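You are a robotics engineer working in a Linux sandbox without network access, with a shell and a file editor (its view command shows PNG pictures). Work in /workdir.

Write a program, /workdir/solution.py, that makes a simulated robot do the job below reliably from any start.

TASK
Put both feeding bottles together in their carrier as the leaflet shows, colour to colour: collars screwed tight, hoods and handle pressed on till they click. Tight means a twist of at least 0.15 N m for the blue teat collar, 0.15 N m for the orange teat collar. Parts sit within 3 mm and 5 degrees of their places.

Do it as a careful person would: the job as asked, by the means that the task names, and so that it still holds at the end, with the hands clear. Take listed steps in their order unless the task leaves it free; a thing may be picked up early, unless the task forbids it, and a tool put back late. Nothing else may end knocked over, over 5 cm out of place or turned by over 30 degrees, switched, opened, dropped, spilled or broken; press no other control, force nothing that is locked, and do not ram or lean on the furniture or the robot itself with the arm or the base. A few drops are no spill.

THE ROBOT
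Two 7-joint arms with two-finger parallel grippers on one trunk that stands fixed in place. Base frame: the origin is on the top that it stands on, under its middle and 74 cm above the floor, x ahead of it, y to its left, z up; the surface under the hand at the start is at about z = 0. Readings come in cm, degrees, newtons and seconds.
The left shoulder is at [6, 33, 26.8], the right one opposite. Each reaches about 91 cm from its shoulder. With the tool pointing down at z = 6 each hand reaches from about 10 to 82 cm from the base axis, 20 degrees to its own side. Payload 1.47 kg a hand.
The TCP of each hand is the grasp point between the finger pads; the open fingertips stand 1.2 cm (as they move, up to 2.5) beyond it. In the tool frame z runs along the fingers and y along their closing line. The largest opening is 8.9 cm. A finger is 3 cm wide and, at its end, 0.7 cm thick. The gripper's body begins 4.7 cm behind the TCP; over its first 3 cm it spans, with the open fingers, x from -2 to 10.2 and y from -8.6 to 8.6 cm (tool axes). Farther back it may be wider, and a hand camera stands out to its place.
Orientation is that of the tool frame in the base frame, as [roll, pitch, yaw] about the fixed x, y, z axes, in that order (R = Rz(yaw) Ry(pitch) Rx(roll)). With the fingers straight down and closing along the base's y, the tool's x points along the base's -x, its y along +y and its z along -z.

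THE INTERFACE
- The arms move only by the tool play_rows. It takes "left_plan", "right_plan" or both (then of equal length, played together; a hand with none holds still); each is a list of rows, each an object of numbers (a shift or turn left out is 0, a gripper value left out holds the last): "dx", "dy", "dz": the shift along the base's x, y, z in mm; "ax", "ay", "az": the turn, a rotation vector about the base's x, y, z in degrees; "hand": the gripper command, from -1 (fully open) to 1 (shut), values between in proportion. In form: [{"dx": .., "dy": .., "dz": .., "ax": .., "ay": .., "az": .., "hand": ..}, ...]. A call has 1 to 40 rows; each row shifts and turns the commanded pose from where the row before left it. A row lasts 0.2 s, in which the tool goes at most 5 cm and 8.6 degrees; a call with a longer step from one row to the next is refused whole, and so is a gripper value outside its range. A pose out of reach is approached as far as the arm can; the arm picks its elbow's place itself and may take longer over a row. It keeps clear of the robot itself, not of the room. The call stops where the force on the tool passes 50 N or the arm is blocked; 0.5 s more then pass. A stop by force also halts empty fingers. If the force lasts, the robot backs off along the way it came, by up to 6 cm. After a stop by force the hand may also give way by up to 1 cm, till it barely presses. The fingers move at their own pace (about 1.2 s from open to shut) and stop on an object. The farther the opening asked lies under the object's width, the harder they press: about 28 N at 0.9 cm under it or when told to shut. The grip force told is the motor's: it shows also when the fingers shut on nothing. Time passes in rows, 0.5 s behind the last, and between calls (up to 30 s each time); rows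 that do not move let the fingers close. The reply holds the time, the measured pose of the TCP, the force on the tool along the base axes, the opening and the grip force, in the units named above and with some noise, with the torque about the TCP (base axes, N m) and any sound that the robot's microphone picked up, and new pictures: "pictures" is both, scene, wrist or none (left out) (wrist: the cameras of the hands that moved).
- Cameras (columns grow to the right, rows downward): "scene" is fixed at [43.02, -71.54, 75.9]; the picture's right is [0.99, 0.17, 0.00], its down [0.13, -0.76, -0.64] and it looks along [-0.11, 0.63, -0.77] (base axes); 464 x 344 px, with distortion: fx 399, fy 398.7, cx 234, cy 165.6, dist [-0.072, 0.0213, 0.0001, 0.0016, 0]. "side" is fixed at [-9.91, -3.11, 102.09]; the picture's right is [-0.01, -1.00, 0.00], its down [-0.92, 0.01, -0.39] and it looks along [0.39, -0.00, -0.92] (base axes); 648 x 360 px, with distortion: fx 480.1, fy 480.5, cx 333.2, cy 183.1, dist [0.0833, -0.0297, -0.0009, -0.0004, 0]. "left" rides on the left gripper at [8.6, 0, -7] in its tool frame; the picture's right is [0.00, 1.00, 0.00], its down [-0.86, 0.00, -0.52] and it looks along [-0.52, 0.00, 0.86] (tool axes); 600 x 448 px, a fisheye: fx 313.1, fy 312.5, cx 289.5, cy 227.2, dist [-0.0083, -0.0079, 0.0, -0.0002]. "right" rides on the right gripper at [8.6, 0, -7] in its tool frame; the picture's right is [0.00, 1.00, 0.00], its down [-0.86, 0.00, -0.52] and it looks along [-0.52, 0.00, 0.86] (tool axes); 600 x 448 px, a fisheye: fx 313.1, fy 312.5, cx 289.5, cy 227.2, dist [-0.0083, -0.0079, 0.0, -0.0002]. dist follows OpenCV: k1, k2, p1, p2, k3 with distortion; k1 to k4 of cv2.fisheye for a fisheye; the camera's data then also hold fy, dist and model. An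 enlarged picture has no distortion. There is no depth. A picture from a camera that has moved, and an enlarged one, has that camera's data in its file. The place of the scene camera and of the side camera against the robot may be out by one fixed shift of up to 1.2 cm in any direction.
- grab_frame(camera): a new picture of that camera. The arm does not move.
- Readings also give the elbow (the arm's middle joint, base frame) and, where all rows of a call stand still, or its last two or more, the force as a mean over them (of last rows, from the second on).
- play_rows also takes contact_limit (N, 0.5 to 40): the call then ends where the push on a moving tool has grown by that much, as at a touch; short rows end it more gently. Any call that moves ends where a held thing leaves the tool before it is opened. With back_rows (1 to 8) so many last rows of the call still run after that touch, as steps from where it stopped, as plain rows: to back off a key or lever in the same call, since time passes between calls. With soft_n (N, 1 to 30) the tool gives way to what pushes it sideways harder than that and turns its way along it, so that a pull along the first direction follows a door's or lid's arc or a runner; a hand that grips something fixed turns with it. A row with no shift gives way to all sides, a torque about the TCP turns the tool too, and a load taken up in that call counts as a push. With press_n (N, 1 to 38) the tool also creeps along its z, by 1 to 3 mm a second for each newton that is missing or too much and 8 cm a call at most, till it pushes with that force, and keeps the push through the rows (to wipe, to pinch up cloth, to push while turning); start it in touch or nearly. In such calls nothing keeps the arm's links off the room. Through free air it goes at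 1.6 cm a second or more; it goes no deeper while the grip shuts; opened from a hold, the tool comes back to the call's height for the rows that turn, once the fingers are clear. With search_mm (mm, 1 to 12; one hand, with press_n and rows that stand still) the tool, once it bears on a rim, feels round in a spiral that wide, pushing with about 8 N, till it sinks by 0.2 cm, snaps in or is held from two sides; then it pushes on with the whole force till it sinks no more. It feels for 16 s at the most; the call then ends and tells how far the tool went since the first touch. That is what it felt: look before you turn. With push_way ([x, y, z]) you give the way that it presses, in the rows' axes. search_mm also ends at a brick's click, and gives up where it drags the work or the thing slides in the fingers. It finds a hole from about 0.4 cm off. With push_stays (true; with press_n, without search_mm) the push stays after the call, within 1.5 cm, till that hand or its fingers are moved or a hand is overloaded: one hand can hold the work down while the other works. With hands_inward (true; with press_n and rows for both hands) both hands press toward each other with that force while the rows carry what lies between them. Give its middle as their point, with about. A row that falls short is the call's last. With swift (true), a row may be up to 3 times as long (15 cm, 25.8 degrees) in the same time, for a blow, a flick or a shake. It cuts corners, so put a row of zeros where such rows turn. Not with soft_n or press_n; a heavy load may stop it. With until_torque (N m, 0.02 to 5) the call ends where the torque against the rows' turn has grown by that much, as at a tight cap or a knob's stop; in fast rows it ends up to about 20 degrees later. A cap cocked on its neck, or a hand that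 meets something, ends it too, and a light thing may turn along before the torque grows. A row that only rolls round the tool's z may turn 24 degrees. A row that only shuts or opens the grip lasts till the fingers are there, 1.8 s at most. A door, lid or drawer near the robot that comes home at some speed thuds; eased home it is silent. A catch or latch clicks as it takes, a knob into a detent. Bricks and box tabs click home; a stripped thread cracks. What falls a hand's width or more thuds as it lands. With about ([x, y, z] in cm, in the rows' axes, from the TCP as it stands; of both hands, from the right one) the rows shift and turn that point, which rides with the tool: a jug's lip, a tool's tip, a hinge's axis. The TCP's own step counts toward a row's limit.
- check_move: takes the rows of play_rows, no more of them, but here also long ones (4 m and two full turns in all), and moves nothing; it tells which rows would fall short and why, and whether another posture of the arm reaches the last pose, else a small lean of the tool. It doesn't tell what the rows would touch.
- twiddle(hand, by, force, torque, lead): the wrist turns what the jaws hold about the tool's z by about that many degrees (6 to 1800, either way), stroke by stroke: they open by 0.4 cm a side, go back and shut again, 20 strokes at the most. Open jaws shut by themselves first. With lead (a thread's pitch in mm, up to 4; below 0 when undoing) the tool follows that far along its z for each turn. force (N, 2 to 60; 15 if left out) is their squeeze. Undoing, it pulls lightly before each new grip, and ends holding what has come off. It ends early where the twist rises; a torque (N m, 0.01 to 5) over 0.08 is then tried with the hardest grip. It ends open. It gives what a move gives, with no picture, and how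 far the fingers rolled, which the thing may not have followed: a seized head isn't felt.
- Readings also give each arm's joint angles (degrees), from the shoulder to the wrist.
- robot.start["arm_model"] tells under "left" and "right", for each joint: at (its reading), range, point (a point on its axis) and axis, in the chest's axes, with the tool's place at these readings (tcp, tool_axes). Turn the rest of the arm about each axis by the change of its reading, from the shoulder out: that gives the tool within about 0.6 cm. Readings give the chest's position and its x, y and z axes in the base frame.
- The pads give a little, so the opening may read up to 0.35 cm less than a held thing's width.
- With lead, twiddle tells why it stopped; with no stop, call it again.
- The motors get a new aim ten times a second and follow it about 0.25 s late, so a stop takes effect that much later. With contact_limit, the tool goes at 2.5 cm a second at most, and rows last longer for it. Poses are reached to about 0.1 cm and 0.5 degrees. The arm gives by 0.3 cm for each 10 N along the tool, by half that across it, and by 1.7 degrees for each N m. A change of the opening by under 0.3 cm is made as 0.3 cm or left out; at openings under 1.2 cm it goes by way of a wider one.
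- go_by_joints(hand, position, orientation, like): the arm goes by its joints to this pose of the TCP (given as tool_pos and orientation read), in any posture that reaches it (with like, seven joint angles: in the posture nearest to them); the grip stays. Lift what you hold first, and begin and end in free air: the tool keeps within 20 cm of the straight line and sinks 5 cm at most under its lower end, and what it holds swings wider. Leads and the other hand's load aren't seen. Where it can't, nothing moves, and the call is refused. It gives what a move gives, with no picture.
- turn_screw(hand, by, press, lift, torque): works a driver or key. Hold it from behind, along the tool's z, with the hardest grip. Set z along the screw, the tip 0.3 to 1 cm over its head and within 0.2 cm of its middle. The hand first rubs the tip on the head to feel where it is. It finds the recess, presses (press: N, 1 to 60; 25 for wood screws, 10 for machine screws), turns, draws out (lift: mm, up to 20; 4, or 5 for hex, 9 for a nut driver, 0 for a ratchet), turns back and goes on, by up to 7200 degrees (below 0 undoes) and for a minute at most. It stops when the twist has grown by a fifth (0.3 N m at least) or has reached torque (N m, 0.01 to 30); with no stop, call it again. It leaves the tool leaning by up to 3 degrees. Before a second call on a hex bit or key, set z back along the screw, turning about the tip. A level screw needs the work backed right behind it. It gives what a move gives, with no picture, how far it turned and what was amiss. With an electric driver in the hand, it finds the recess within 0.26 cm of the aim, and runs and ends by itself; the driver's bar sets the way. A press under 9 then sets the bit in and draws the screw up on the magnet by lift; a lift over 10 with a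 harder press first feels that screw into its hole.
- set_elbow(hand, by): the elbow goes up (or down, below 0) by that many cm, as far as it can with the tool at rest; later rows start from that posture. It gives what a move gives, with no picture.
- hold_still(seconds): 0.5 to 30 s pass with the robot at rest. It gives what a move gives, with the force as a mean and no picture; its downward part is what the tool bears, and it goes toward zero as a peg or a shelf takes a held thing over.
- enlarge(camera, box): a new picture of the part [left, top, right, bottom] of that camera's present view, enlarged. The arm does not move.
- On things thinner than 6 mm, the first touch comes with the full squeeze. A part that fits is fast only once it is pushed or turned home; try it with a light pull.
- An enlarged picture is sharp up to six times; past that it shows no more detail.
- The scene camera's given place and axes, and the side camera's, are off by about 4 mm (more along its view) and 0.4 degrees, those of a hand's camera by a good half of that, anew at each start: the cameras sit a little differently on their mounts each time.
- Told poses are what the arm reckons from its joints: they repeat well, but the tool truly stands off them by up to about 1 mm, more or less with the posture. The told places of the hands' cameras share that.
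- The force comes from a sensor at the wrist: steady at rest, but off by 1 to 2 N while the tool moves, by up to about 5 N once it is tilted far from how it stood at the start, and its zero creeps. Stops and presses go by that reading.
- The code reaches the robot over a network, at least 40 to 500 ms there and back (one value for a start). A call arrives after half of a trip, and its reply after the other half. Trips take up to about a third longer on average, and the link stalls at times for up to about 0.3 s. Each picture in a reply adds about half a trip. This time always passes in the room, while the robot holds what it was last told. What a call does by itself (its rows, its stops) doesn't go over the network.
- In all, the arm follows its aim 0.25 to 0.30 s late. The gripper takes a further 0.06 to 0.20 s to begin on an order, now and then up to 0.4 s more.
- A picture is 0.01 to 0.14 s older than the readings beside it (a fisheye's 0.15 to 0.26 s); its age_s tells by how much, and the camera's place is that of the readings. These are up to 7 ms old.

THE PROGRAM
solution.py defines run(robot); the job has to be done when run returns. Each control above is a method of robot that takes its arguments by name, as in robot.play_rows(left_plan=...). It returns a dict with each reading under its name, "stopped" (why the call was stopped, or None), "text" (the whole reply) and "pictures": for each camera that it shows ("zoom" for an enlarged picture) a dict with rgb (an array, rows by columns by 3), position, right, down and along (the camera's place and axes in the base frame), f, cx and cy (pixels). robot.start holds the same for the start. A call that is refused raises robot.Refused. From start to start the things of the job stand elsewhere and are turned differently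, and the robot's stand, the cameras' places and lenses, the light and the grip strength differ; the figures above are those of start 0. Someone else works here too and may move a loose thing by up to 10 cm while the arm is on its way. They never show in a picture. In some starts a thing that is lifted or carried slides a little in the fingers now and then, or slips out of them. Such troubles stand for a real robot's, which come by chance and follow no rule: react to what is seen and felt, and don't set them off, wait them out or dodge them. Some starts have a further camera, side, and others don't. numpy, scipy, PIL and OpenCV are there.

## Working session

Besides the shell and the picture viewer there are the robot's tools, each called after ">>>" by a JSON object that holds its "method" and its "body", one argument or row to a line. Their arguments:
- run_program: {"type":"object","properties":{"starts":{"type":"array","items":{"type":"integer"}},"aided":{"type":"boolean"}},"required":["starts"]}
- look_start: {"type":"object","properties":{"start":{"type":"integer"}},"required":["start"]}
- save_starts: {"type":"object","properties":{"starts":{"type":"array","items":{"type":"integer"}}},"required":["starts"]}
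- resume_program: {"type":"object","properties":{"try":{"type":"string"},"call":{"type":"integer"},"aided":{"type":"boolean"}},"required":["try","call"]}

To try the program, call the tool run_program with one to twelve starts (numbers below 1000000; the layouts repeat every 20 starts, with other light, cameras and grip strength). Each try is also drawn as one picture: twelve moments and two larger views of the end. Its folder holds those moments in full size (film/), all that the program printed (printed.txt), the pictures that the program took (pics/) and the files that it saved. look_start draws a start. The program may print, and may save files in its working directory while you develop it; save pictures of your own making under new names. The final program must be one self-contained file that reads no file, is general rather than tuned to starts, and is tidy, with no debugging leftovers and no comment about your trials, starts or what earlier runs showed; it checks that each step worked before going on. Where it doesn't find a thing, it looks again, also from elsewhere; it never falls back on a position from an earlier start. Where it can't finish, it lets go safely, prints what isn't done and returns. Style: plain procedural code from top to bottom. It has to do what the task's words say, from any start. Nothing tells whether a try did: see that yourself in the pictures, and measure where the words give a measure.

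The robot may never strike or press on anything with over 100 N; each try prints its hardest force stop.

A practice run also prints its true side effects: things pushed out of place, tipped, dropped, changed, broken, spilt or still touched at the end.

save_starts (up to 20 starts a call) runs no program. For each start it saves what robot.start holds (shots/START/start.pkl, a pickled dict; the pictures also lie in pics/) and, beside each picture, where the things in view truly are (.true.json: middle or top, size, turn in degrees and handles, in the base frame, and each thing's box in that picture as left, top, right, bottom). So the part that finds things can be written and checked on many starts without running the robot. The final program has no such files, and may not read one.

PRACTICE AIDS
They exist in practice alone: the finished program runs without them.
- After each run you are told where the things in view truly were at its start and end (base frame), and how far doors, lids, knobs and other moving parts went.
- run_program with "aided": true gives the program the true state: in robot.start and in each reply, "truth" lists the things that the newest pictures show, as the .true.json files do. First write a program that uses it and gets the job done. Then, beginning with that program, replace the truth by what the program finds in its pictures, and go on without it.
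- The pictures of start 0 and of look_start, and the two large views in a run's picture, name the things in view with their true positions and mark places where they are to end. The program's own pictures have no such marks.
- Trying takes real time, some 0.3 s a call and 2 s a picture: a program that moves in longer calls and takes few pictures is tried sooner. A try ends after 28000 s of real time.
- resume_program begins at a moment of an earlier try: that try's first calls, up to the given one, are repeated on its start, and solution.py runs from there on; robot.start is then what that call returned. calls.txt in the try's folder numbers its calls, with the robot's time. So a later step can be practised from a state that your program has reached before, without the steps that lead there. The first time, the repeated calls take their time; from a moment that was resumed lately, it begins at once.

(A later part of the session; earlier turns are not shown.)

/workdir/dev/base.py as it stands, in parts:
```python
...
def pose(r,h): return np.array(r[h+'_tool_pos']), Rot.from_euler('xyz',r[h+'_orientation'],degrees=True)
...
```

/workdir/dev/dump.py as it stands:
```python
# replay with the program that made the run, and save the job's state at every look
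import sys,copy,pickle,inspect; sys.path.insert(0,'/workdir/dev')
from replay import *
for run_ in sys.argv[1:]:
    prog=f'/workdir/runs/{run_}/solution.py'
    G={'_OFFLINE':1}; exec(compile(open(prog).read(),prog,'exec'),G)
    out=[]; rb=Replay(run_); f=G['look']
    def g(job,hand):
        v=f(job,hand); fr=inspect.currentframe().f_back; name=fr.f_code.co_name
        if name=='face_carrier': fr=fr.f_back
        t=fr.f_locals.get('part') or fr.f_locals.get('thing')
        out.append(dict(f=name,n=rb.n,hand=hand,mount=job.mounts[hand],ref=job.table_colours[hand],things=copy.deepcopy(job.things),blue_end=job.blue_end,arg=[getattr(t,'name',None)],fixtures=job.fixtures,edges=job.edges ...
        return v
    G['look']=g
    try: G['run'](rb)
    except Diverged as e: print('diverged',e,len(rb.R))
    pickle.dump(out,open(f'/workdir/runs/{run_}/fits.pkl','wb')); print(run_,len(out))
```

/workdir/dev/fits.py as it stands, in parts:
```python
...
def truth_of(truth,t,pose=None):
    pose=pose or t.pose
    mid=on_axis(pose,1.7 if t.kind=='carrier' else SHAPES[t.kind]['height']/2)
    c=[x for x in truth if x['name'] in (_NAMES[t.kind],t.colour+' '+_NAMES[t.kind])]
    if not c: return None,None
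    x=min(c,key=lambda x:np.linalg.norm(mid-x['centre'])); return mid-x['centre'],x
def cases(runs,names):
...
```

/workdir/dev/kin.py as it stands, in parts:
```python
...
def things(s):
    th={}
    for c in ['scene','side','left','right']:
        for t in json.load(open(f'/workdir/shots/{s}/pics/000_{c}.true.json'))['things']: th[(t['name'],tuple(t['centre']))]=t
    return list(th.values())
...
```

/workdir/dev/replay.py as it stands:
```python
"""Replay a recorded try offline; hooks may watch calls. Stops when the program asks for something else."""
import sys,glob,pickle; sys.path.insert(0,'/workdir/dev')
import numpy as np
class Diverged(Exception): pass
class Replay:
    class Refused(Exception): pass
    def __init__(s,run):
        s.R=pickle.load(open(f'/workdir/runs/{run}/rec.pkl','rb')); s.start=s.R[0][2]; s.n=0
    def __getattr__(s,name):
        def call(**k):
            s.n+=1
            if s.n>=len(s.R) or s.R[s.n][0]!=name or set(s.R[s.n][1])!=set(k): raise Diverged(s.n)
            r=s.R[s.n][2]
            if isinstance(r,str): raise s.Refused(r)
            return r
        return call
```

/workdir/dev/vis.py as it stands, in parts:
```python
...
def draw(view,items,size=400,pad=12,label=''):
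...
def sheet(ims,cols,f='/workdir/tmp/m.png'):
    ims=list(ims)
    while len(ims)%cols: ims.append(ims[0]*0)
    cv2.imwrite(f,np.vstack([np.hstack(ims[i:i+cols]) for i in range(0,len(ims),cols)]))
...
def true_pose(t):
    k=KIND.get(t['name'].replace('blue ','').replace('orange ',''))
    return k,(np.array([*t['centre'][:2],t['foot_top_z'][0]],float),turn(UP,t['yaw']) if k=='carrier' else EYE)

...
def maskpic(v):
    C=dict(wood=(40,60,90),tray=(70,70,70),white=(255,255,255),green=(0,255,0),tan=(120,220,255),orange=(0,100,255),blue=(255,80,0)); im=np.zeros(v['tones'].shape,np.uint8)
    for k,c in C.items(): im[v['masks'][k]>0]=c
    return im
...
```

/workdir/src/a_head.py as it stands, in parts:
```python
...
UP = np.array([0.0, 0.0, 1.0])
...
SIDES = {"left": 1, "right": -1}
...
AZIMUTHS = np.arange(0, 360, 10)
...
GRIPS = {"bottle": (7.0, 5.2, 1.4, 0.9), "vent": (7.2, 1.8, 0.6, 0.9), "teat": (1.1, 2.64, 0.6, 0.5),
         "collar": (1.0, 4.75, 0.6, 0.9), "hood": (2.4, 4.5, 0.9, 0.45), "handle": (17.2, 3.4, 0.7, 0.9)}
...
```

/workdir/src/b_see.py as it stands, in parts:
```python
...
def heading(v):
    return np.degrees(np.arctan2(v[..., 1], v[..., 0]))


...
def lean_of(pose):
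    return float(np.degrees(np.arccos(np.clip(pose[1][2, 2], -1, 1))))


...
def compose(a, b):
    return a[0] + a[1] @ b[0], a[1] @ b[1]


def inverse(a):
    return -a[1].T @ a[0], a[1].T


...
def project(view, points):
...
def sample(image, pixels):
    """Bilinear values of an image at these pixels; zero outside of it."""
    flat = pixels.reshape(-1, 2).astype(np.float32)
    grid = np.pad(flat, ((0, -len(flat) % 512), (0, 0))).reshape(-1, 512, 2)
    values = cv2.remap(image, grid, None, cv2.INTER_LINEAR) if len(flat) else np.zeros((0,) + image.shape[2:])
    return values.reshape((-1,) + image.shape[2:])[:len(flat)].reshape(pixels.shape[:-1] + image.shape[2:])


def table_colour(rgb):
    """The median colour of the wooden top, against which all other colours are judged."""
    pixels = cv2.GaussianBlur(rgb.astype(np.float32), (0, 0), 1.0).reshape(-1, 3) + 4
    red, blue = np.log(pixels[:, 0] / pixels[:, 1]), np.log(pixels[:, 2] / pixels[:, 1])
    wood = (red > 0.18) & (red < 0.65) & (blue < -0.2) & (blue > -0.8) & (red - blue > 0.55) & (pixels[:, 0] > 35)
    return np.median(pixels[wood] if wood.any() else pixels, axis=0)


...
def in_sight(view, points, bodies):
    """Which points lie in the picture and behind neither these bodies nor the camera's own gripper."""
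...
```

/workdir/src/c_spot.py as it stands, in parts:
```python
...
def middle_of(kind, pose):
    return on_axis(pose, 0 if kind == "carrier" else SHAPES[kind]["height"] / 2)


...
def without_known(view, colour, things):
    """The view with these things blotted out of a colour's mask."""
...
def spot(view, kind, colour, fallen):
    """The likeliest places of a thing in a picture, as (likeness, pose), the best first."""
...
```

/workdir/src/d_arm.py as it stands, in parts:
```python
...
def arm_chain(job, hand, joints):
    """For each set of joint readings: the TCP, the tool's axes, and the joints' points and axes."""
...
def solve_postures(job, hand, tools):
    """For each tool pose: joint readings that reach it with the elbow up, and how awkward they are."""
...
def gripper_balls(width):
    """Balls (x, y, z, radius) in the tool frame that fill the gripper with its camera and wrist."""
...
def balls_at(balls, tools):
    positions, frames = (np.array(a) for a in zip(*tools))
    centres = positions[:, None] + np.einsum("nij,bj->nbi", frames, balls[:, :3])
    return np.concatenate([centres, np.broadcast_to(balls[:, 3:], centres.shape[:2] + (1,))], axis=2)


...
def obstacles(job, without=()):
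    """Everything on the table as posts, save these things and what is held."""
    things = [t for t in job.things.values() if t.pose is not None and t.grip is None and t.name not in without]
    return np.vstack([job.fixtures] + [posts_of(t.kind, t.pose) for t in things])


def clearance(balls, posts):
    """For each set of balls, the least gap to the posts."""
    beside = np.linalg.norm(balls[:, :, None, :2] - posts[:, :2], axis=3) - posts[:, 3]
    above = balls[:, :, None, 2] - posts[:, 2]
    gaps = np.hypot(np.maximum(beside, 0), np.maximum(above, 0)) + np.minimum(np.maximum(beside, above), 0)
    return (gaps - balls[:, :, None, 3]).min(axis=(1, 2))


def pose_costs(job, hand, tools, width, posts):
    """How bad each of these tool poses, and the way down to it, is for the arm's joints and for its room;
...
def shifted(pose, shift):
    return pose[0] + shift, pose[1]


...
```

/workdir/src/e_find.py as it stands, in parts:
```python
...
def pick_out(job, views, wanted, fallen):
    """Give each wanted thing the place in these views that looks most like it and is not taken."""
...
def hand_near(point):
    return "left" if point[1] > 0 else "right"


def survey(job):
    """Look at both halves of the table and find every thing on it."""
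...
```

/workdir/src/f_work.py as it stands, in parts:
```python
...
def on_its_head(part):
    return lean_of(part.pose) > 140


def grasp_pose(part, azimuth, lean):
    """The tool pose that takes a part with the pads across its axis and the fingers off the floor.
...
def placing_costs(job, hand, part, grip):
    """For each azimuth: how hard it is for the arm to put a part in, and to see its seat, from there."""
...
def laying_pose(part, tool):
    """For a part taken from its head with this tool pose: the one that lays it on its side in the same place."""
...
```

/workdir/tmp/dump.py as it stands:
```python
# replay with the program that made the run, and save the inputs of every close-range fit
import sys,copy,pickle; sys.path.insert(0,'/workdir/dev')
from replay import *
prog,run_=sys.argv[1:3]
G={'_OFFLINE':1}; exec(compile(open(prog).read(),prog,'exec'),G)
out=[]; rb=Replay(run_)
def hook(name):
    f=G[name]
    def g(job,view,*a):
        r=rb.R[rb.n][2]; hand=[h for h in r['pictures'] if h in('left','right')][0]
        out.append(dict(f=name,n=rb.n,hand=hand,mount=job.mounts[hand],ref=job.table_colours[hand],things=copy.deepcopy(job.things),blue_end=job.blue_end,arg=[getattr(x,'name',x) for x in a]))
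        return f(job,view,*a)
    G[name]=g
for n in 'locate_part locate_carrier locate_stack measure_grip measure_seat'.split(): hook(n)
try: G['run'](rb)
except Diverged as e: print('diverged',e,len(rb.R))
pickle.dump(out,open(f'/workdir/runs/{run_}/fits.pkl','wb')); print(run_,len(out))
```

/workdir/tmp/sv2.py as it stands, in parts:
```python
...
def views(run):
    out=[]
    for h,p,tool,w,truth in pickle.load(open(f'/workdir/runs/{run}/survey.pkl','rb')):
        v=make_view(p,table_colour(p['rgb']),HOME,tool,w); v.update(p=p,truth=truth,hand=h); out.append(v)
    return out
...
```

>>> {"method": "run_program", "body": {
  "starts": [42,43,44,55,45,46,48,49],
  "aided": true
}}

```text
start 42: the program ran to its end; ended at 745 s after 358 calls; force stops 0; side effects: none; picture: runs/023_start42/film.png
truly, at the start (base frame, cm): bottle carrier middle [38.8, -2.5, 1.7], turned -22.0 degrees; blue feeding bottle middle [34.7, 41.8, 5.7], turned -63.0 degrees; vent tube middle [39.2, 35.1, 4.6], turned 117.0 degrees; teat middle [35.6, 24.4, 2.5], turned 117.0 degrees; orange feeding bottle middle [33.3, -38.4, 5.7], turned -102.0 degrees; vent tube middle [42.8, -32.1, 4.6], turned 78.0 degrees; teat middle [36.5, -22.7, 2.5], turned 78.0 degrees; blue teat collar middle [25.7, -35.8, 1.6], turned 78.0 degrees; blue bottle hood middle [21.8, 34.2, 2.7], turned 117.0 degrees; orange teat collar middle [28.0, 21.7, 1.6], turned 117.0 degrees; orange bottle hood middle [28.5, -22.1, 2.7], turned 78.0 degrees; carrier handle middle [41.0, -40.5, 9.7], turned 78.0 degrees; green drying tray middle [32.0, 31.5, 3.0], turned -63.0 degrees; bottle leaflet middle [62.5, 1.0, 13.3], turned -90.0 degrees; purple drying tray middle [34.9, -30.5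, 3.0], turned -102.0 degrees
truly, at the end (base frame, cm): bottle carrier middle [39.5, -2.9, 1.7], turned -28.0 degrees; blue feeding bottle middle [34.6, -0.2, 5.8], turned -81.0 degrees; vent tube middle [34.5, -0.2, 8.8], turned -77.0 degrees; teat middle [34.6, -0.2, 13.4], turned 104.0 degrees; orange feeding bottle middle [44.4, -5.6, 5.8], turned 145.0 degrees; vent tube middle [44.4, -5.5, 8.8], turned 120.0 degrees; teat middle [44.4, -5.6, 13.4], turned -59.0 degrees; blue teat collar middle [34.6, -0.2, 11.1], turned 165.0 degrees; blue bottle hood middle [34.8, 33.6, 2.7], turned 144.0 degrees; orange teat collar middle [44.4, -5.6, 11.1], turned -102.0 degrees; orange bottle hood middle [28.5, -22.1, 2.7], turned 78.0 degrees; carrier handle middle [41.1, -40.5, 9.7], turned 78.0 degrees; green drying tray middle [32.0, 31.7, 3.0], turned -63.0 degrees; purple drying tray middle [34.9, -30.5, 3.0], turned -102.0 degrees
Stopped: the blue hood lies where it cannot be taken. Not done: blue hood, orange hood, handle.

start 43: the program ran to its end; ended at 1073 s after 471 calls; force stops 0; side effects: none; picture: runs/023_start43/film.png
truly, at the start (base frame, cm): bottle carrier middle [32.4, 13.3, 1.7], turned -4.0 degrees; blue feeding bottle middle [39.2, 55.8, 5.7], turned -78.0 degrees; vent tube middle [41.8, 48.2, 4.6], turned 102.0 degrees; teat middle [35.7, 38.7, 2.5], turned 102.0 degrees; orange feeding bottle middle [32.9, -29.0, 5.7], turned -91.0 degrees; vent tube middle [41.0, -21.1, 4.6], turned 89.0 degrees; teat middle [33.1, -13.0, 2.5], turned 89.0 degrees; blue teat collar middle [24.9, -27.8, 1.6], turned 89.0 degrees; blue bottle hood middle [24.7, 51.7, 2.7], turned 102.0 degrees; orange teat collar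 middle [27.6, 38.0, 1.6], turned 102.0 degrees; orange bottle hood middle [25.1, -13.8, 2.7], turned 89.0 degrees; carrier handle middle [40.8, -29.6, 9.7], turned 89.0 degrees; bottle leaflet middle [62.4, 12.5, 13.3], turned -89.0 degrees; green drying tray middle [34.0, 46.5, 3.0], turned -78.0 degrees; purple drying tray middle [33.0, -21.0, 3.0], turned -91.0 degrees
truly, at the end (base frame, cm): bottle carrier middle [32.8, 13.2, 1.7], turned -13.0 degrees; blue feeding bottle middle [27.4, 14.5, 5.8], turned -79.0 degrees; vent tube middle [27.4, 14.5, 8.8], turned 164.0 degrees; teat middle [27.5, 14.5, 13.4], turned 116.0 degrees; orange feeding bottle middle [38.3, 11.9, 5.8], turned 54.0 degrees; vent tube middle [38.2, 11.9, 8.8], turned 1.0 degrees; teat middle [38.3, 11.9, 13.4], turned 83.0 degrees; blue teat collar middle [27.4, 14.5, 11.1], turned 127.0 degrees; blue bottle hood middle [27.4, 14.5, 14.1], turned -175.0 degrees; orange teat collar middle [38.3, 11.9, 11.1], turned -103.0 degrees; orange bottle hood middle [38.3, 11.9, 14.1], turned 85.0 degrees; carrier handle middle [32.1, -3.6, 1.3], turned -84.0 degrees; green drying tray middle [34.0, 46.5, 3.0], turned -78.0 degrees; purple drying tray middle [32.9, -20.9, 3.0], turned -91.0 degrees
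Stopped: the handle is nowhere to be seen. Not done: handle.

start 44: the program ran to its end; ended at 130 s after 67 calls; force stops 0; side effects: none; picture: runs/023_start44/film.png
truly, at the start (base frame, cm): bottle carrier middle [24.5, 5.6, 1.7], turned 125.0 degrees; blue feeding bottle middle [38.1, 40.9, 5.7], turned -100.0 degrees; vent tube middle [37.8, 32.8, 4.6], turned 80.0 degrees; teat middle [28.6, 26.3, 2.5], turned 80.0 degrees; orange feeding bottle middle [29.2, -41.8, 5.7], turned -81.0 degrees; vent tube middle [35.9, -32.7, 4.6], turned 99.0 degrees; teat middle [26.8, -26.0, 2.5], turned 99.0 degrees; blue teat collar middle [21.2, -42.0, 1.6], turned 99.0 degrees; blue bottle hood middle [23.2, 42.4, 2.7], turned 80.0 degrees; orange teat collar middle [20.9, 28.6, 1.6], turned 80.0 degrees; orange bottle hood middle [19.1, -28.2, 2.7], turned 99.0 degrees; carrier handle middle [37.2, -41.1, 9.7], turned 99.0 degrees; bottle leaflet middle [57.5, 1.0, 13.3], turned -90.0 degrees; green drying tray middle [29.9, 34.2, 3.0], turned -100.0 degrees; purple drying tray middle [28.0, -33.9, 3.0], turned -81.0 degrees
truly, at the end (base frame, cm): bottle carrier middle [24.5, 5.7, 1.7], turned 125.0 degrees; blue feeding bottle middle [21.3, 10.2, 5.8], turned -109.0 degrees; vent tube middle [37.8, 32.8, 4.6], turned 80.0 degrees; teat middle [28.6, 26.3, 2.5], turned 80.0 degrees; orange feeding bottle middle [25.9, -41.9, 3.0], turned -8.0 degrees; vent tube middle [36.0, -32.7, 4.6], turned 98.0 degrees; teat middle [26.8, -26.0, 2.5], turned 99.0 degrees; blue teat collar middle [21.1, -42.0, 1.6], turned 98.0 degrees; blue bottle hood middle [23.2, 42.4, 2.7], turned 80.0 degrees; orange teat collar middle [20.9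, 28.6, 1.6], turned 80.0 degrees; orange bottle hood middle [19.1, -28.2, 2.7], turned 99.0 degrees; carrier handle middle [37.2, -41.1, 9.7], turned 99.0 degrees; green drying tray middle [29.9, 34.2, 3.0], turned -100.0 degrees; purple drying tray middle [28.0, -33.9, 3.0], turned -81.0 degrees
Stopped: the orange bottle lies where it cannot be taken. Not done: orange bottle, orange vent, blue vent, blue teat, orange teat, blue collar, orange collar, blue hood, orange hood, handle.

start 55: the program ran to its end; ended at 715 s after 309 calls; force stops 0; side effects: none; picture: runs/023_start55/film.png
truly, at the start (base frame, cm): bottle carrier middle [22.6, -7.0, 1.7], turned -22.0 degrees; blue feeding bottle middle [36.3, 25.8, 5.7], turned -101.0 degrees; vent tube middle [35.7, 17.7, 4.6], turned 79.0 degrees; teat middle [26.3, 11.4, 2.5], turned 79.0 degrees; orange feeding bottle middle [31.2, -48.9, 5.7], turned -73.0 degrees; vent tube middle [36.6, -38.9, 4.6], turned 107.0 degrees; teat middle [26.6, -33.6, 2.5], turned 107.0 degrees; blue teat collar middle [23.3, -50.2, 1.6], turned 107.0 degrees; blue bottle hood middle [21.4, 27.7, 2.7], turned 79.0 degrees; orange teat collar middle [18.7, 14.0, 1.6], turned 79.0 degrees; orange bottle hood middle [19.3, -36.8, 2.7], turned 107.0 degrees; carrier handle middle [39.0, -47.1, 9.7], turned 107.0 degrees; bottle leaflet middle [57.5, -9.0, 13.3], turned -90.0 degrees; purple drying tray middle [28.9, -41.2, 3.0], turned -73.0 degrees; green drying tray middle [27.9, 19.3, 3.0], turned -101.0 degrees
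truly, at the end (base frame, cm): bottle carrier middle [22.9, -7.0, 1.7], turned -23.0 degrees; blue feeding bottle middle [17.7, -4.8, 5.8], turned 40.0 degrees; vent tube middle [17.7, -4.8, 8.8], turned 30.0 degrees; teat middle [17.7, -4.9, 13.4], turned -149.0 degrees; orange feeding bottle middle [28.1, -9.2, 5.8], turned -7.0 degrees; vent tube middle [28.1, -9.2, 8.8], turned 112.0 degrees; teat middle [28.1, -9.2, 13.4], turned 154.0 degrees; blue teat collar middle [17.7, -4.8, 11.1], turned 131.0 degrees; blue bottle hood middle [21.4, 27.7, 2.7], turned 79.0 degrees; orange teat collar middle [26.7, -3.2, 1.5], turned -94.0 degrees; orange bottle hood middle [19.3, -36.8, 2.7], turned 107.0 degrees; carrier handle middle [39.1, -47.1, 9.7], turned 107.0 degrees; purple drying tray middle [29.0, -41.2, 3.0], turned -73.0 degrees; green drying tray middle [27.9, 19.2, 3.0], turned -101.0 degrees
Stopped: the orange collar lies where it cannot be taken. Not done: orange collar, blue hood, orange hood, handle.

start 45: the program ran to its end; ended at 965 s after 475 calls; force stops 0; side effects: none; picture: runs/023_start45/film.png
truly, at the start (base frame, cm): bottle carrier middle [38.7, -7.9, 1.7], turned -29.0 degrees; blue feeding bottle middle [44.1, 36.9, 5.7], turned -99.0 degrees; vent tube middle [43.9, 28.8, 4.6], turned 81.0 degrees; teat middle [34.7, 22.1, 2.5], turned 81.0 degrees; orange feeding bottle middle [32.4, -43.9, 5.7], turned -99.0 degrees; vent tube middle [41.6, -37.3, 4.6], turned 81.0 degrees; teat middle [35.0, -28.1, 2.5], turned 81.0 degrees; blue teat collar middle [24.7, -41.6, 1.6], turned 81.0 degrees; blue bottle hood middle [29.1, 38.2, 2.7], turned 81.0 degrees; orange teat collar middle [27.0, 24.3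, 1.6], turned 81.0 degrees; orange bottle hood middle [27.0, -27.8, 2.7], turned 81.0 degrees; carrier handle middle [40.3, -45.7, 9.7], turned 81.0 degrees; bottle leaflet middle [62.5, -4.0, 13.3], turned -90.0 degrees; green drying tray middle [36.0, 30.0, 3.0], turned -99.0 degrees; purple drying tray middle [33.7, -36.0, 3.0], turned -99.0 degrees
truly, at the end (base frame, cm): bottle carrier middle [39.6, -7.7, 1.7], turned -33.0 degrees; blue feeding bottle middle [34.9, -4.7, 5.8], turned -101.0 degrees; vent tube middle [34.9, -4.7, 8.8], turned 121.0 degrees; teat middle [35.0, -4.7, 13.4], turned -27.0 degrees; orange feeding bottle middle [44.4, -10.6, 5.8], turned -9.0 degrees; vent tube middle [44.4, -10.6, 8.8], turned 84.0 degrees; teat middle [44.4, -10.7, 13.4], turned -84.0 degrees; blue teat collar middle [34.9, -4.7, 11.1], turned -93.0 degrees; blue bottle hood middle [34.9, -4.7, 14.1], turned 147.0 degrees; orange teat collar middle [44.4, -10.6, 11.1], turned -76.0 degrees; orange bottle hood middle [44.4, -10.6, 14.1], turned 104.0 degrees; carrier handle middle [39.6, -7.7, 10.5], turned -52.0 degrees; purple drying tray middle [33.7, -36.0, 3.0], turned -99.0 degrees; green drying tray middle [35.9, 30.0, 3.0], turned -99.0 degrees

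start 46: the program ran to its end; ended at 145 s after 76 calls; force stops 0; side effects: none; picture: runs/023_start46/film.png
truly, at the start (base frame, cm): bottle carrier middle [31.7, 2.6, 1.7], turned -22.0 degrees; blue feeding bottle middle [41.7, 37.2, 5.7], turned -104.0 degrees; vent tube middle [40.8, 29.2, 4.6], turned 76.0 degrees; teat middle [31.1, 23.3, 2.5], turned 76.0 degrees; orange feeding bottle middle [32.1, -33.8, 5.7], turned -88.0 degrees; vent tube middle [39.8, -25.5, 4.6], turned 92.0 degrees; teat middle [31.5, -17.8, 2.5], turned 92.0 degrees; blue teat collar middle [24.1, -33.0, 1.6], turned 92.0 degrees; blue bottle hood middle [26.8, 39.8, 2.7], turned 76.0 degrees; orange teat collar middle [23.6, 26.2, 1.6], turned 76.0 degrees; orange bottle hood middle [23.6, -19.1, 2.7], turned 92.0 degrees; carrier handle middle [40.1, -34.0, 9.7], turned 92.0 degrees; green drying tray middle [33.0, 31.1, 3.0], turned -104.0 degrees; bottle leaflet middle [61.3, 4.2, 13.3], turned -88.0 degrees; purple drying tray middle [31.8, -25.8, 3.0], turned -88.0 degrees
truly, at the end (base frame, cm): bottle carrier middle [31.7, 2.5, 1.7], turned -22.0 degrees; blue feeding bottle middle [26.5, 4.6, 5.8], turned 48.0 degrees; vent tube middle [40.8, 29.3, 4.6], turned 76.0 degrees; teat middle [31.1, 23.3, 2.5], turned 76.0 degrees; orange feeding bottle middle [41.3, -21.8, 3.0], turned 43.0 degrees; vent tube middle [39.8, -25.5, 4.6], turned 90.0 degrees; teat middle [31.6, -17.8, 2.5], turned 92.0 degrees; blue teat collar middle [24.1, -33.0, 1.6], turned 92.0 degrees; blue bottle hood middle [26.8, 39.8, 2.7], turned 76.0 degrees; orange teat collar middle [23.6, 26.2, 1.6], turned 76.0 degrees; orange bottle hood middle [23.6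, -19.1, 2.7], turned 92.0 degrees; carrier handle middle [40.1, -34.0, 9.7], turned 92.0 degrees; green drying tray middle [33.0, 31.1, 3.0], turned -104.0 degrees; purple drying tray middle [31.8, -25.8, 3.0], turned -88.0 degrees
Stopped: the orange bottle lies where it cannot be taken. Not done: orange bottle, orange vent, blue vent, blue teat, orange teat, blue collar, orange collar, blue hood, orange hood, handle.

start 48: the program ran to its end; ended at 134 s after 82 calls; force stops 0; side effects: none; picture: runs/023_start48/film.png
truly, at the start (base frame, cm): bottle carrier middle [27.8, 9.7, 1.7], turned 95.0 degrees; blue feeding bottle middle [43.4, 45.4, 5.7], turned -102.0 degrees; vent tube middle [42.8, 37.4, 4.6], turned 78.0 degrees; teat middle [33.3, 31.2, 2.5], turned 78.0 degrees; orange feeding bottle middle [36.6, -31.0, 5.7], turned -73.0 degrees; vent tube middle [41.9, -21.0, 4.6], turned 107.0 degrees; teat middle [31.9, -15.8, 2.5], turned 107.0 degrees; blue teat collar middle [28.7, -32.5, 1.6], turned 107.0 degrees; blue bottle hood middle [28.5, 47.5, 2.7], turned 78.0 degrees; orange teat collar middle [25.7, 33.8, 1.6], turned 78.0 degrees; orange bottle hood middle [24.5, -19.1, 2.7], turned 107.0 degrees; carrier handle middle [44.4, -29.2, 9.7], turned 107.0 degrees; bottle leaflet middle [62.5, 6.0, 13.3], turned -90.0 degrees; green drying tray middle [34.9, 39.0, 3.0], turned -102.0 degrees; purple drying tray middle [34.2, -23.4, 3.0], turned -73.0 degrees
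truly, at the end (base frame, cm): bottle carrier middle [27.8, 9.7, 1.7], turned 95.0 degrees; blue feeding bottle middle [36.6, 34.1, 3.0], turned -171.0 degrees; vent tube middle [42.8, 37.4, 4.6], turned 54.0 degrees; teat middle [33.3, 31.2, 2.5], turned 78.0 degrees; orange feeding bottle middle [36.6, -31.0, 5.7], turned -73.0 degrees; vent tube middle [41.9, -21.0, 4.6], turned 107.0 degrees; teat middle [31.9, -15.8, 2.5], turned 107.0 degrees; blue teat collar middle [28.7, -32.5, 1.6], turned 107.0 degrees; blue bottle hood middle [28.5, 47.5, 2.7], turned 78.0 degrees; orange teat collar middle [25.7, 33.8, 1.6], turned 78.0 degrees; orange bottle hood middle [24.5, -19.1, 2.7], turned 107.0 degrees; carrier handle middle [44.4, -29.2, 9.7], turned 107.0 degrees; green drying tray middle [34.9, 39.0, 3.0], turned -102.0 degrees; purple drying tray middle [34.2, -23.4, 3.0], turned -73.0 degrees
Stopped: the blue bottle lies where it cannot be taken. Not done: blue bottle, orange bottle, orange vent, blue vent, blue teat, orange teat, blue collar, orange collar, blue hood, orange hood, handle.

start 49: the program ran to its end; ended at 917 s after 477 calls; force stops 0; side effects: none; picture: runs/023_start49/film.png
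truly, at the start (base frame, cm): bottle carrier middle [28.9, 6.7, 1.7], turned 139.0 degrees; blue feeding bottle middle [35.1, 43.1, 5.7], turned -89.0 degrees; vent tube middle [36.2, 35.1, 4.6], turned 91.0 degrees; teat middle [28.4, 27.0, 2.5], turned 91.0 degrees; orange feeding bottle middle [28.0, -40.6, 5.7], turned -96.0 degrees; vent tube middle [36.8, -33.5, 4.6], turned 84.0 degrees; teat middle [29.7, -24.7, 2.5], turned 84.0 degrees; blue teat collar middle [20.1, -38.7, 1.6], turned 84.0 degrees; blue bottle hood middle [20.1, 41.8, 2.7], turned 91.0 degrees; orange teat collar middle [20.3, 27.8, 1.6], turned 91.0 degrees; orange bottle hood middle [21.6, -24.8, 2.7], turned 84.0 degrees; carrier handle middle [35.9, -41.9, 9.7], turned 84.0 degrees; bottle leaflet middle [55.8, 7.8, 13.3], turned -86.0 degrees; green drying tray middle [28.2, 35.0, 3.0], turned -89.0 degrees
truly, at the end (base frame, cm): bottle carrier middle [29.2, 6.2, 1.7], turned 133.0 degrees; blue feeding bottle middle [25.4, 10.4, 5.8], turned -110.0 degrees; vent tube middle [25.4, 10.4, 8.8], turned 127.0 degrees; teat middle [25.4, 10.3, 13.4], turned -26.0 degrees; orange feeding bottle middle [33.0, 2.2, 5.8], turned -8.0 degrees; vent tube middle [33.1, 2.2, 8.8], turned 80.0 degrees; teat middle [33.0, 2.1, 13.4], turned -80.0 degrees; blue teat collar middle [25.4, 10.4, 11.1], turned -49.0 degrees; blue bottle hood middle [25.4, 10.4, 14.1], turned 56.0 degrees; orange teat collar middle [33.0, 2.2, 11.1], turned 154.0 degrees; orange bottle hood middle [33.0, 2.2, 14.1], turned 77.0 degrees; carrier handle middle [29.2, 6.2, 10.5], turned -18.0 degrees; green drying tray middle [28.2, 34.9, 3.0], turned -89.0 degrees; purple drying tray middle [28.8, -32.6,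 3.0], turned -96.0 degrees
```

```bash
cd /workdir && export OMP_NUM_THREADS=1; (python3 dev/dump.py 023_start42 023_start44 023_start46 023_start48 & python3 dev/dump.py 023_start55 023_start43; wait) && cat > tmp/t36.py <<'EOF'
import sys; sys.path.insert(0,'/workdir/dev')
from fits import *
def rooms(job,hand,tools,width,posts):
    joints,strain=solve_postures(job,hand,tools+[shifted(t,10*UP) for t in tools])
    bul=SIDES[hand]*arm_chain(job,hand,joints)[2][:,3:5,1]+(10,11)
    strain,bul=(a.reshape(2,-1).max(axis=0) for a in (strain,bul.max(axis=1)))
    balls=balls_at(gripper_balls(width),tools)
    return np.c_[strain,clearance(balls,posts),np.where(balls[...,3]>1,balls[...,2]-balls[...,3]-0.7,9).min(axis=1),job.edges[hand]-bul]
ims=[]
for run in sys.argv[1:]:
    c,job,v=list(cases([run],['relocate']))[-1]
    t=job.things[c['arg'][0]]; t.pose=None; pick_out(job,[v],[t],True)
    e,x=truth_of(v['truth'],t); print(run,t.name,t.pose[0],t.pose[1][:,2],'err',e,x['tilt'])
    ims.append(draw(v,[(t.kind,t.pose,[])],300,70,run))
    width=GRIPS[t.kind][1]+2.4; posts=obstacles(job,[t.name]); hand=hand_near(t.pose[0])
    if on_its_head(t):
        ways=[(a,l) for a in AZIMUTHS for l in (-45,45)]; tools=[grasp_pose(t,*w) for w in ways]
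        for hand in SIDES:
            r1=rooms(job,hand,tools,width,posts); r2=rooms(job,hand,[laying_pose(t,x) for x in tools],width,posts)
            c1=pose_costs(job,hand,tools,width,posts)[0]; c2=pose_costs(job,hand,[laying_pose(t,x) for x in tools],width,posts)[0]
            for i in np.argsort(c1+c2)[:3]: print('  ',hand,ways[i],r1[i],r2[i],'%.0f %.0f'%(c1[i],c2[i]))
    else:
        ways=[(heading(t.pose[1][2])+180*(l<0),l) for l in (35,45,55,65,75,90,-65,-75,-90)]; tools=[grasp_pose(t,*w) for w in ways]
        r1=rooms(job,hand,tools,width,posts); c1=pose_costs(job,hand,tools,width,posts)[0]
        for i in np.argsort(c1)[:5]: print('  ',hand,ways[i][1],r1[i],'%.0f place %.0f'%(c1[i],placing_costs(job,hand,t,compose(inverse(tools[i]),t.pose)).min()))
sheet(ims,5)
EOF
python3 tmp/t36.py 023_start42 023_start44 023_start46 023_start48 023_start55
```

```text
Stopped: the blue hood lies where it cannot be taken. Not done: blue hood, orange hood, handle.
023_start42 71
Stopped: the orange bottle lies where it cannot be taken. Not done: orange bottle, orange vent, blue vent, blue teat, orange teat, blue collar, orange collar, blue hood, orange hood, handle.
023_start44 19
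Stopped: the orange bottle lies where it cannot be taken. Not done: orange bottle, orange vent, blue vent, blue teat, orange teat, blue collar, orange collar, blue hood, orange hood, handle.
023_start46 20
Stopped: the blue bottle lies where it cannot be taken. Not done: blue bottle, orange bottle, orange vent, blue vent, blue teat, orange teat, blue collar, orange collar, blue hood, orange hood, handle.
023_start48 20
Stopped: the orange collar lies where it cannot be taken. Not done: orange collar, blue hood, orange hood, handle.
023_start55 67
Stopped: the handle is nowhere to be seen. Not done: handle.
023_start43 99
023_start42 blue hood [34.91 33.4   5.1 ] [ 0.  0. -1.] err [0.21 0.   0.05] 180
   left (np.int64(60), 45) [ 0.   -0.15  1.18  9.58] [ 0.98  2.42  2.94 20.91] 39 1
   left (np.int64(60), -45) [ 0.37  1.15  4.37 20.84] [ 0.   -0.68 -0.25  8.56] 2 73
   left (np.int64(240), 45) [ 0.29  1.15  1.18 20.83] [ 0.81 -0.68  2.94  8.47] 2 74
   right (np.int64(30), 45) [136.82   1.09   1.18  47.52] [ 0.06  4.24  2.94 43.69] 138 0
   right (np.int64(40), 45) [136.83   1.17   1.18  47.96] [ 0.62  3.67  2.94 42.18] 138 1
   right (np.int64(20), 45) [136.78   1.09   1.18  47.13] [ 0.    1.55  2.94 44.69] 138 1
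023_start44 orange bottle [ 26.49 -36.64   3.02] [-0.14 -0.99 -0.  ] err [-0.13  0.01  0.02] 90
   right -65 [ 0.   -0.48  4.47  6.05] 60 place 0
   right 65 [ 0.11 -0.48  4.48  6.05] 60 place 3
   right -75 [ 1.46 -0.48  4.82  9.88] 62 place 1
   right 75 [ 1.47 -0.48  4.82  9.88] 62 place 139
   right 55 [ 1.29 -0.55  3.99  1.99] 66 place 0
023_start46 orange bottle [ 37.69 -17.89   2.62] [ 0.68 -0.74 -0.  ] err [-0.02  0.01 -0.38] 90
   right -65 [ 0.   -1.12  4.07 17.42] 102 place 1
   right 65 [ 0.01 -1.12  4.08 17.42] 102 place 3
   right 75 [ 0.   -1.12  4.42 17.49] 102 place 139
   right -75 [ 0.   -1.12  4.42 17.49] 102 place 2
   right 55 [ 0.11 -1.13  3.59 14.84] 103 place 0
023_start48 blue bottle [37.53 28.86  3.02] [-0.16  0.99 -0.  ] err [ 0.1  -0.01  0.02] 90
   left 35 [ 1.31 -0.42  2.79  7.26] 57 place 0
   left 45 [ 0.74 -0.44  3.37 10.63] 58 place 0
   left 55 [ 0.06 -0.52  3.99 14.13] 63 place 0
   left 65 [ 0.   -1.07  4.48 17.53] 98 place 3
   left -65 [ 0.   -1.07  4.47 17.53] 98 place 0
023_start55 orange collar [26.69 -3.09  2.4 ] [-0. -0. -1.] err [-0.01  0.11 -0.3 ] 170
   left (np.int64(230), 45) [ 0.   -2.86 -0.34 28.05] [ 0.04  0.54  2.69 17.73] 219 3
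   left (np.int64(250), -45) [ 0.13  0.56  2.9  14.79] [ 0.   -3.57 -0.55 31.85] 3 268
   left (np.int64(50), -45) [ 0.05 -2.86  2.9  28.06] [ 0.    0.54 -0.55 17.73] 219 65
   right (np.int64(270), -45) [ 0.6   0.64  2.9  49.26] [ 0.33 -3.82 -0.55 24.21] 3 285
   right (np.int64(280), -45) [ 0.5   0.63  2.9  47.53] [ 0.   -4.5  -0.55 27.77] 3 333
   right (np.int64(90), 45) [ 0.    0.64 -0.34 47.24] [ 1.26 -3.82  2.69 24.21] 51 286
```

View /workdir/tmp/m.png

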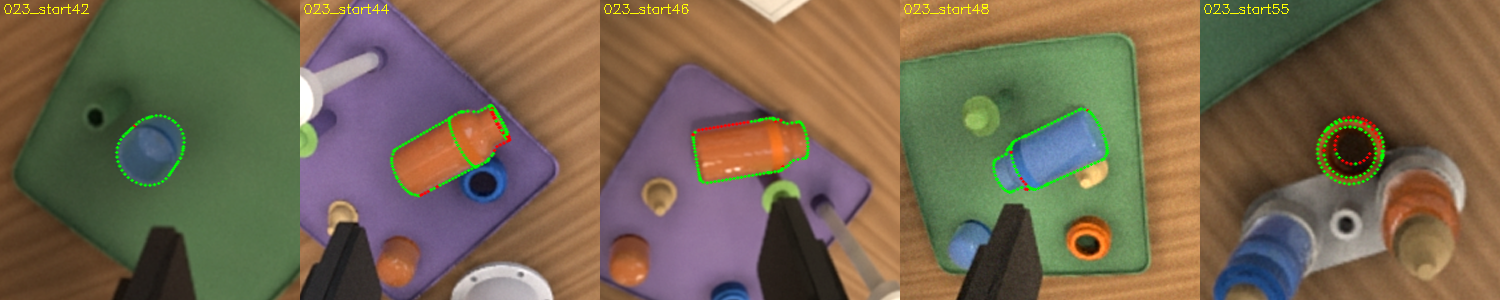

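```bash
cd /workdir && export OMP_NUM_THREADS=1; grep -E "DROP|>> |<< |!!" runs/023_start43/log.txt | tail -22 | cut -c1-170; cat > tmp/t37.py <<'EOF'
import sys; sys.path.insert(0,'/workdir/dev')
from fits import *
ims=[]
for c,job,v in list(cases(['023_start43'],['relocate']))[-11:]:
    t=job.things[c['arg'][0]]
    if t.kind!='handle': continue
    x=[x for x in v['truth'] if x['name']=='carrier handle']
    w=without_known(v,'white',[job.things['carrier']])
    r=spot(w,'handle','white',True)
    print(c['n'],v['tool'][0],x and (x[0]['centre'],x[0]['tilt']),[(round(s,2),middle_of('handle',p).round(1).tolist(),round(lean_of(p))) for s,p in r[:2]])
    if x and len(ims)<4: ims+=[cv2.resize(v['p']['rgb'][:,:,::-1],None,fx=.75,fy=.75),cv2.resize(maskpic(w),None,fx=.75,fy=.75)]
sheet(ims,2)
EOF
python3 tmp/t37.py
```

```text
<< fetch(orange hood) -> right 
>> put_in(right orange hood)
>> aim(right orange hood)
<< aim(right orange hood) -> 0 
<< put_in(right orange hood) -> True 
<< fit_part(orange hood) -> right 
>> press_home(right orange hood 1)
>> fit_part(handle)
>> fetch(handle)
<< fetch(handle) -> right 
>> put_in(right handle)
>> aim(right handle)
DROP C handle [41.  1. 39.] [('carrier handle', [32.1, -3.6, 1.3], 87)]
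<< put_in(right handle) -> False 
>> relocate(handle [41.46  0.62 39.46])
>> fetch(handle)
>> relocate(handle [22.12  0.1   0.69])
>> fetch(handle)
>> relocate(handle [21.9   0.12  0.69])
!! relocate(handle [21.9   0.12  0.69]) Unfinished('the handle is nowhere to be seen')
!! fetch(handle) Unfinished('the handle is nowhere to be seen')
!! fit_part(handle) Unfinished('the handle is nowhere to be seen')
440 [34.5  -1.44 31.02] ([32.1, -3.6, 1.3], 87) [(np.float64(0.61), [30.4, -3.0, 1.3], 86), (np.float64(0.56), [53.4, 3.9, 1.3], 86)]
446 [23.23 -2.55 31.03] ([32.1, -3.6, 1.3], 87) [(np.float64(0.58), [53.3, -1.2, 1.3], 86), (np.float64(0.55), [51.4, 20.7, 9.7], 0)]
448 [19.07 -0.69 31.01] ([32.1, -3.6, 1.3], 87) [(np.float64(0.49), [3.5, 31.8, 1.3], 86), (np.float64(0.48), [5.3, 33.3, 1.3], 86)]
450 [34.49  1.49 31.  ] ([32.1, -3.6, 1.3], 87) [(np.float64(0.46), [53.5, 0.0, 1.3], 86), (np.float64(0.46), [7.8, -33.7, 1.3], 86)]
453 [34.48 -1.43 31.02] ([32.1, -3.6, 1.3], 87) [(np.float64(0.58), [53.4, 3.8, 1.3], 86), (np.float64(0.49), [5.0, 35.0, 1.3], 86)]
456 [22.1  11.74 31.01] ([32.1, -3.6, 1.3], 87) [(np.float64(0.51), [3.7, 33.0, 1.3], 86), (np.float64(0.51), [6.8, 34.7, 1.3], 86)]
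458 [30.95 27.99 31.02] ([32.1, -3.6, 1.3], 87) [(np.float64(0.54), [53.3, 7.3, 1.3], 86), (np.float64(0.53), [29.9, 77.4, 1.3], 86)]
461 [ 30.96 -28.04  31.05] ([32.1, -3.6, 1.3], 87) [(np.float64(0.6), [53.7, 0.0, 1.3], 86), (np.float64(0.5), [58.5, 8.1, 1.3], 86)]
464 [42.01 32.96 30.97] ([32.1, -3.6, 1.3], 87) [(np.float64(0.5), [13.2, 37.5, 9.7], 0), (np.float64(0.48), [60.8, 32.8, 1.3], 86)]
467 [ 41.99 -32.97  31.  ] ([32.1, -3.6, 1.3], 87) [(np.float64(0.42), [5.3, -35.3, 1.3], 86), (np.float64(0.36), [27.3, -11.8, 1.7], 86)]
470 [32.55 49.49 31.01] ([32.1, -3.6, 1.3], 87) [(np.float64(0.52), [4.0, 33.1, 1.3], 86), (np.float64(0.48), [61.7, 32.7, 1.3], 86)]
```

View /workdir/tmp/m.png

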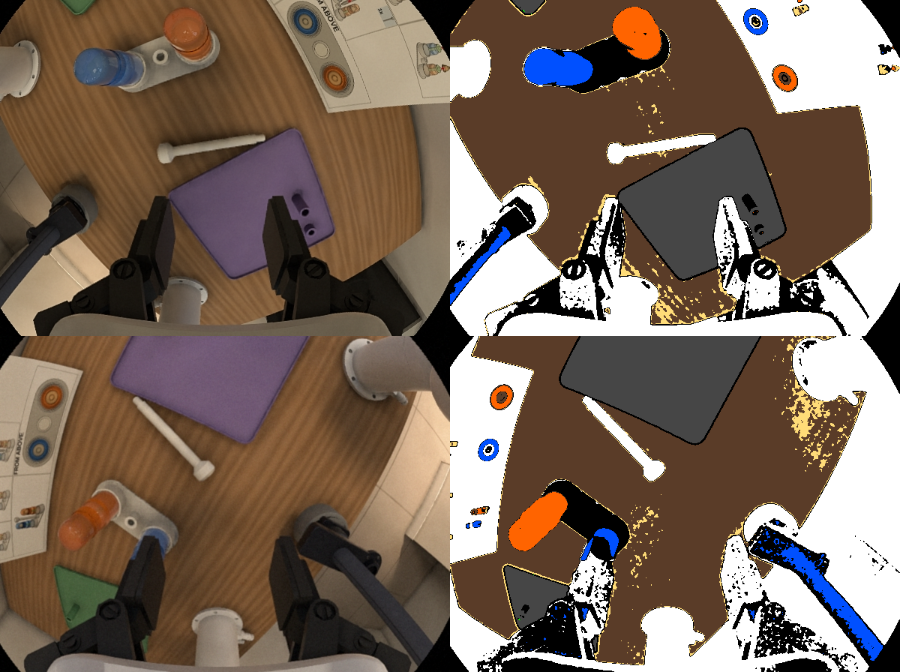

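```bash
cd /workdir && export OMP_NUM_THREADS=1; cat > tmp/t38.py <<'EOF'
import sys; sys.path.insert(0,'/workdir/dev'); sys.path.insert(0,'/workdir/tmp')
from sv2 import *
A=[];B=[];C=[]
for f in sorted(glob.glob('/workdir/runs/*/survey.pkl')):
    for v in views(f.split('/')[-2]):
        rel=cv2.GaussianBlur((v['p']['rgb']+4.0)/table_colour(v['p']['rgb']),(0,0),0.9).astype(np.float32)[...,1]
        t=v['tool']; pts=np.array([t[0]+t[1]@(x,s*4.8,z) for x in (1.5,0) for s in (-1,1) for z in (-2,-1,0)])
        A.append(np.percentile(sample(rel,project(v,pts)),90))
        for x in v['truth']:
            k,p=true_pose(x)
            if k=='handle' and v['hand']=='right': B.append(np.median(sample(rel,project(v,p[0]+np.outer([6,9,12],UP)))))
            if k=='carrier':
                q=p[0]+np.array([(sx*5.6+2*np.cos(a),2*np.sin(a),0.5) for sx in (-1,1) for a in range(6)])@p[1].T
                if in_sight(v,q,[]).all(): C.append(np.percentile(sample(rel,project(v,q)),20))
for n,a in (('finger',A),('stem',B),('socket inside',C)): print(n,np.percentile(a,[0,10,50,90,100]))
EOF
python3 tmp/t38.py
```

```text
finger [0.35 0.38 0.4  0.45 0.72]
stem [1.01 1.07 1.15 1.75 2.23]
socket inside [0.69 0.81 0.99 1.19 1.25]
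```

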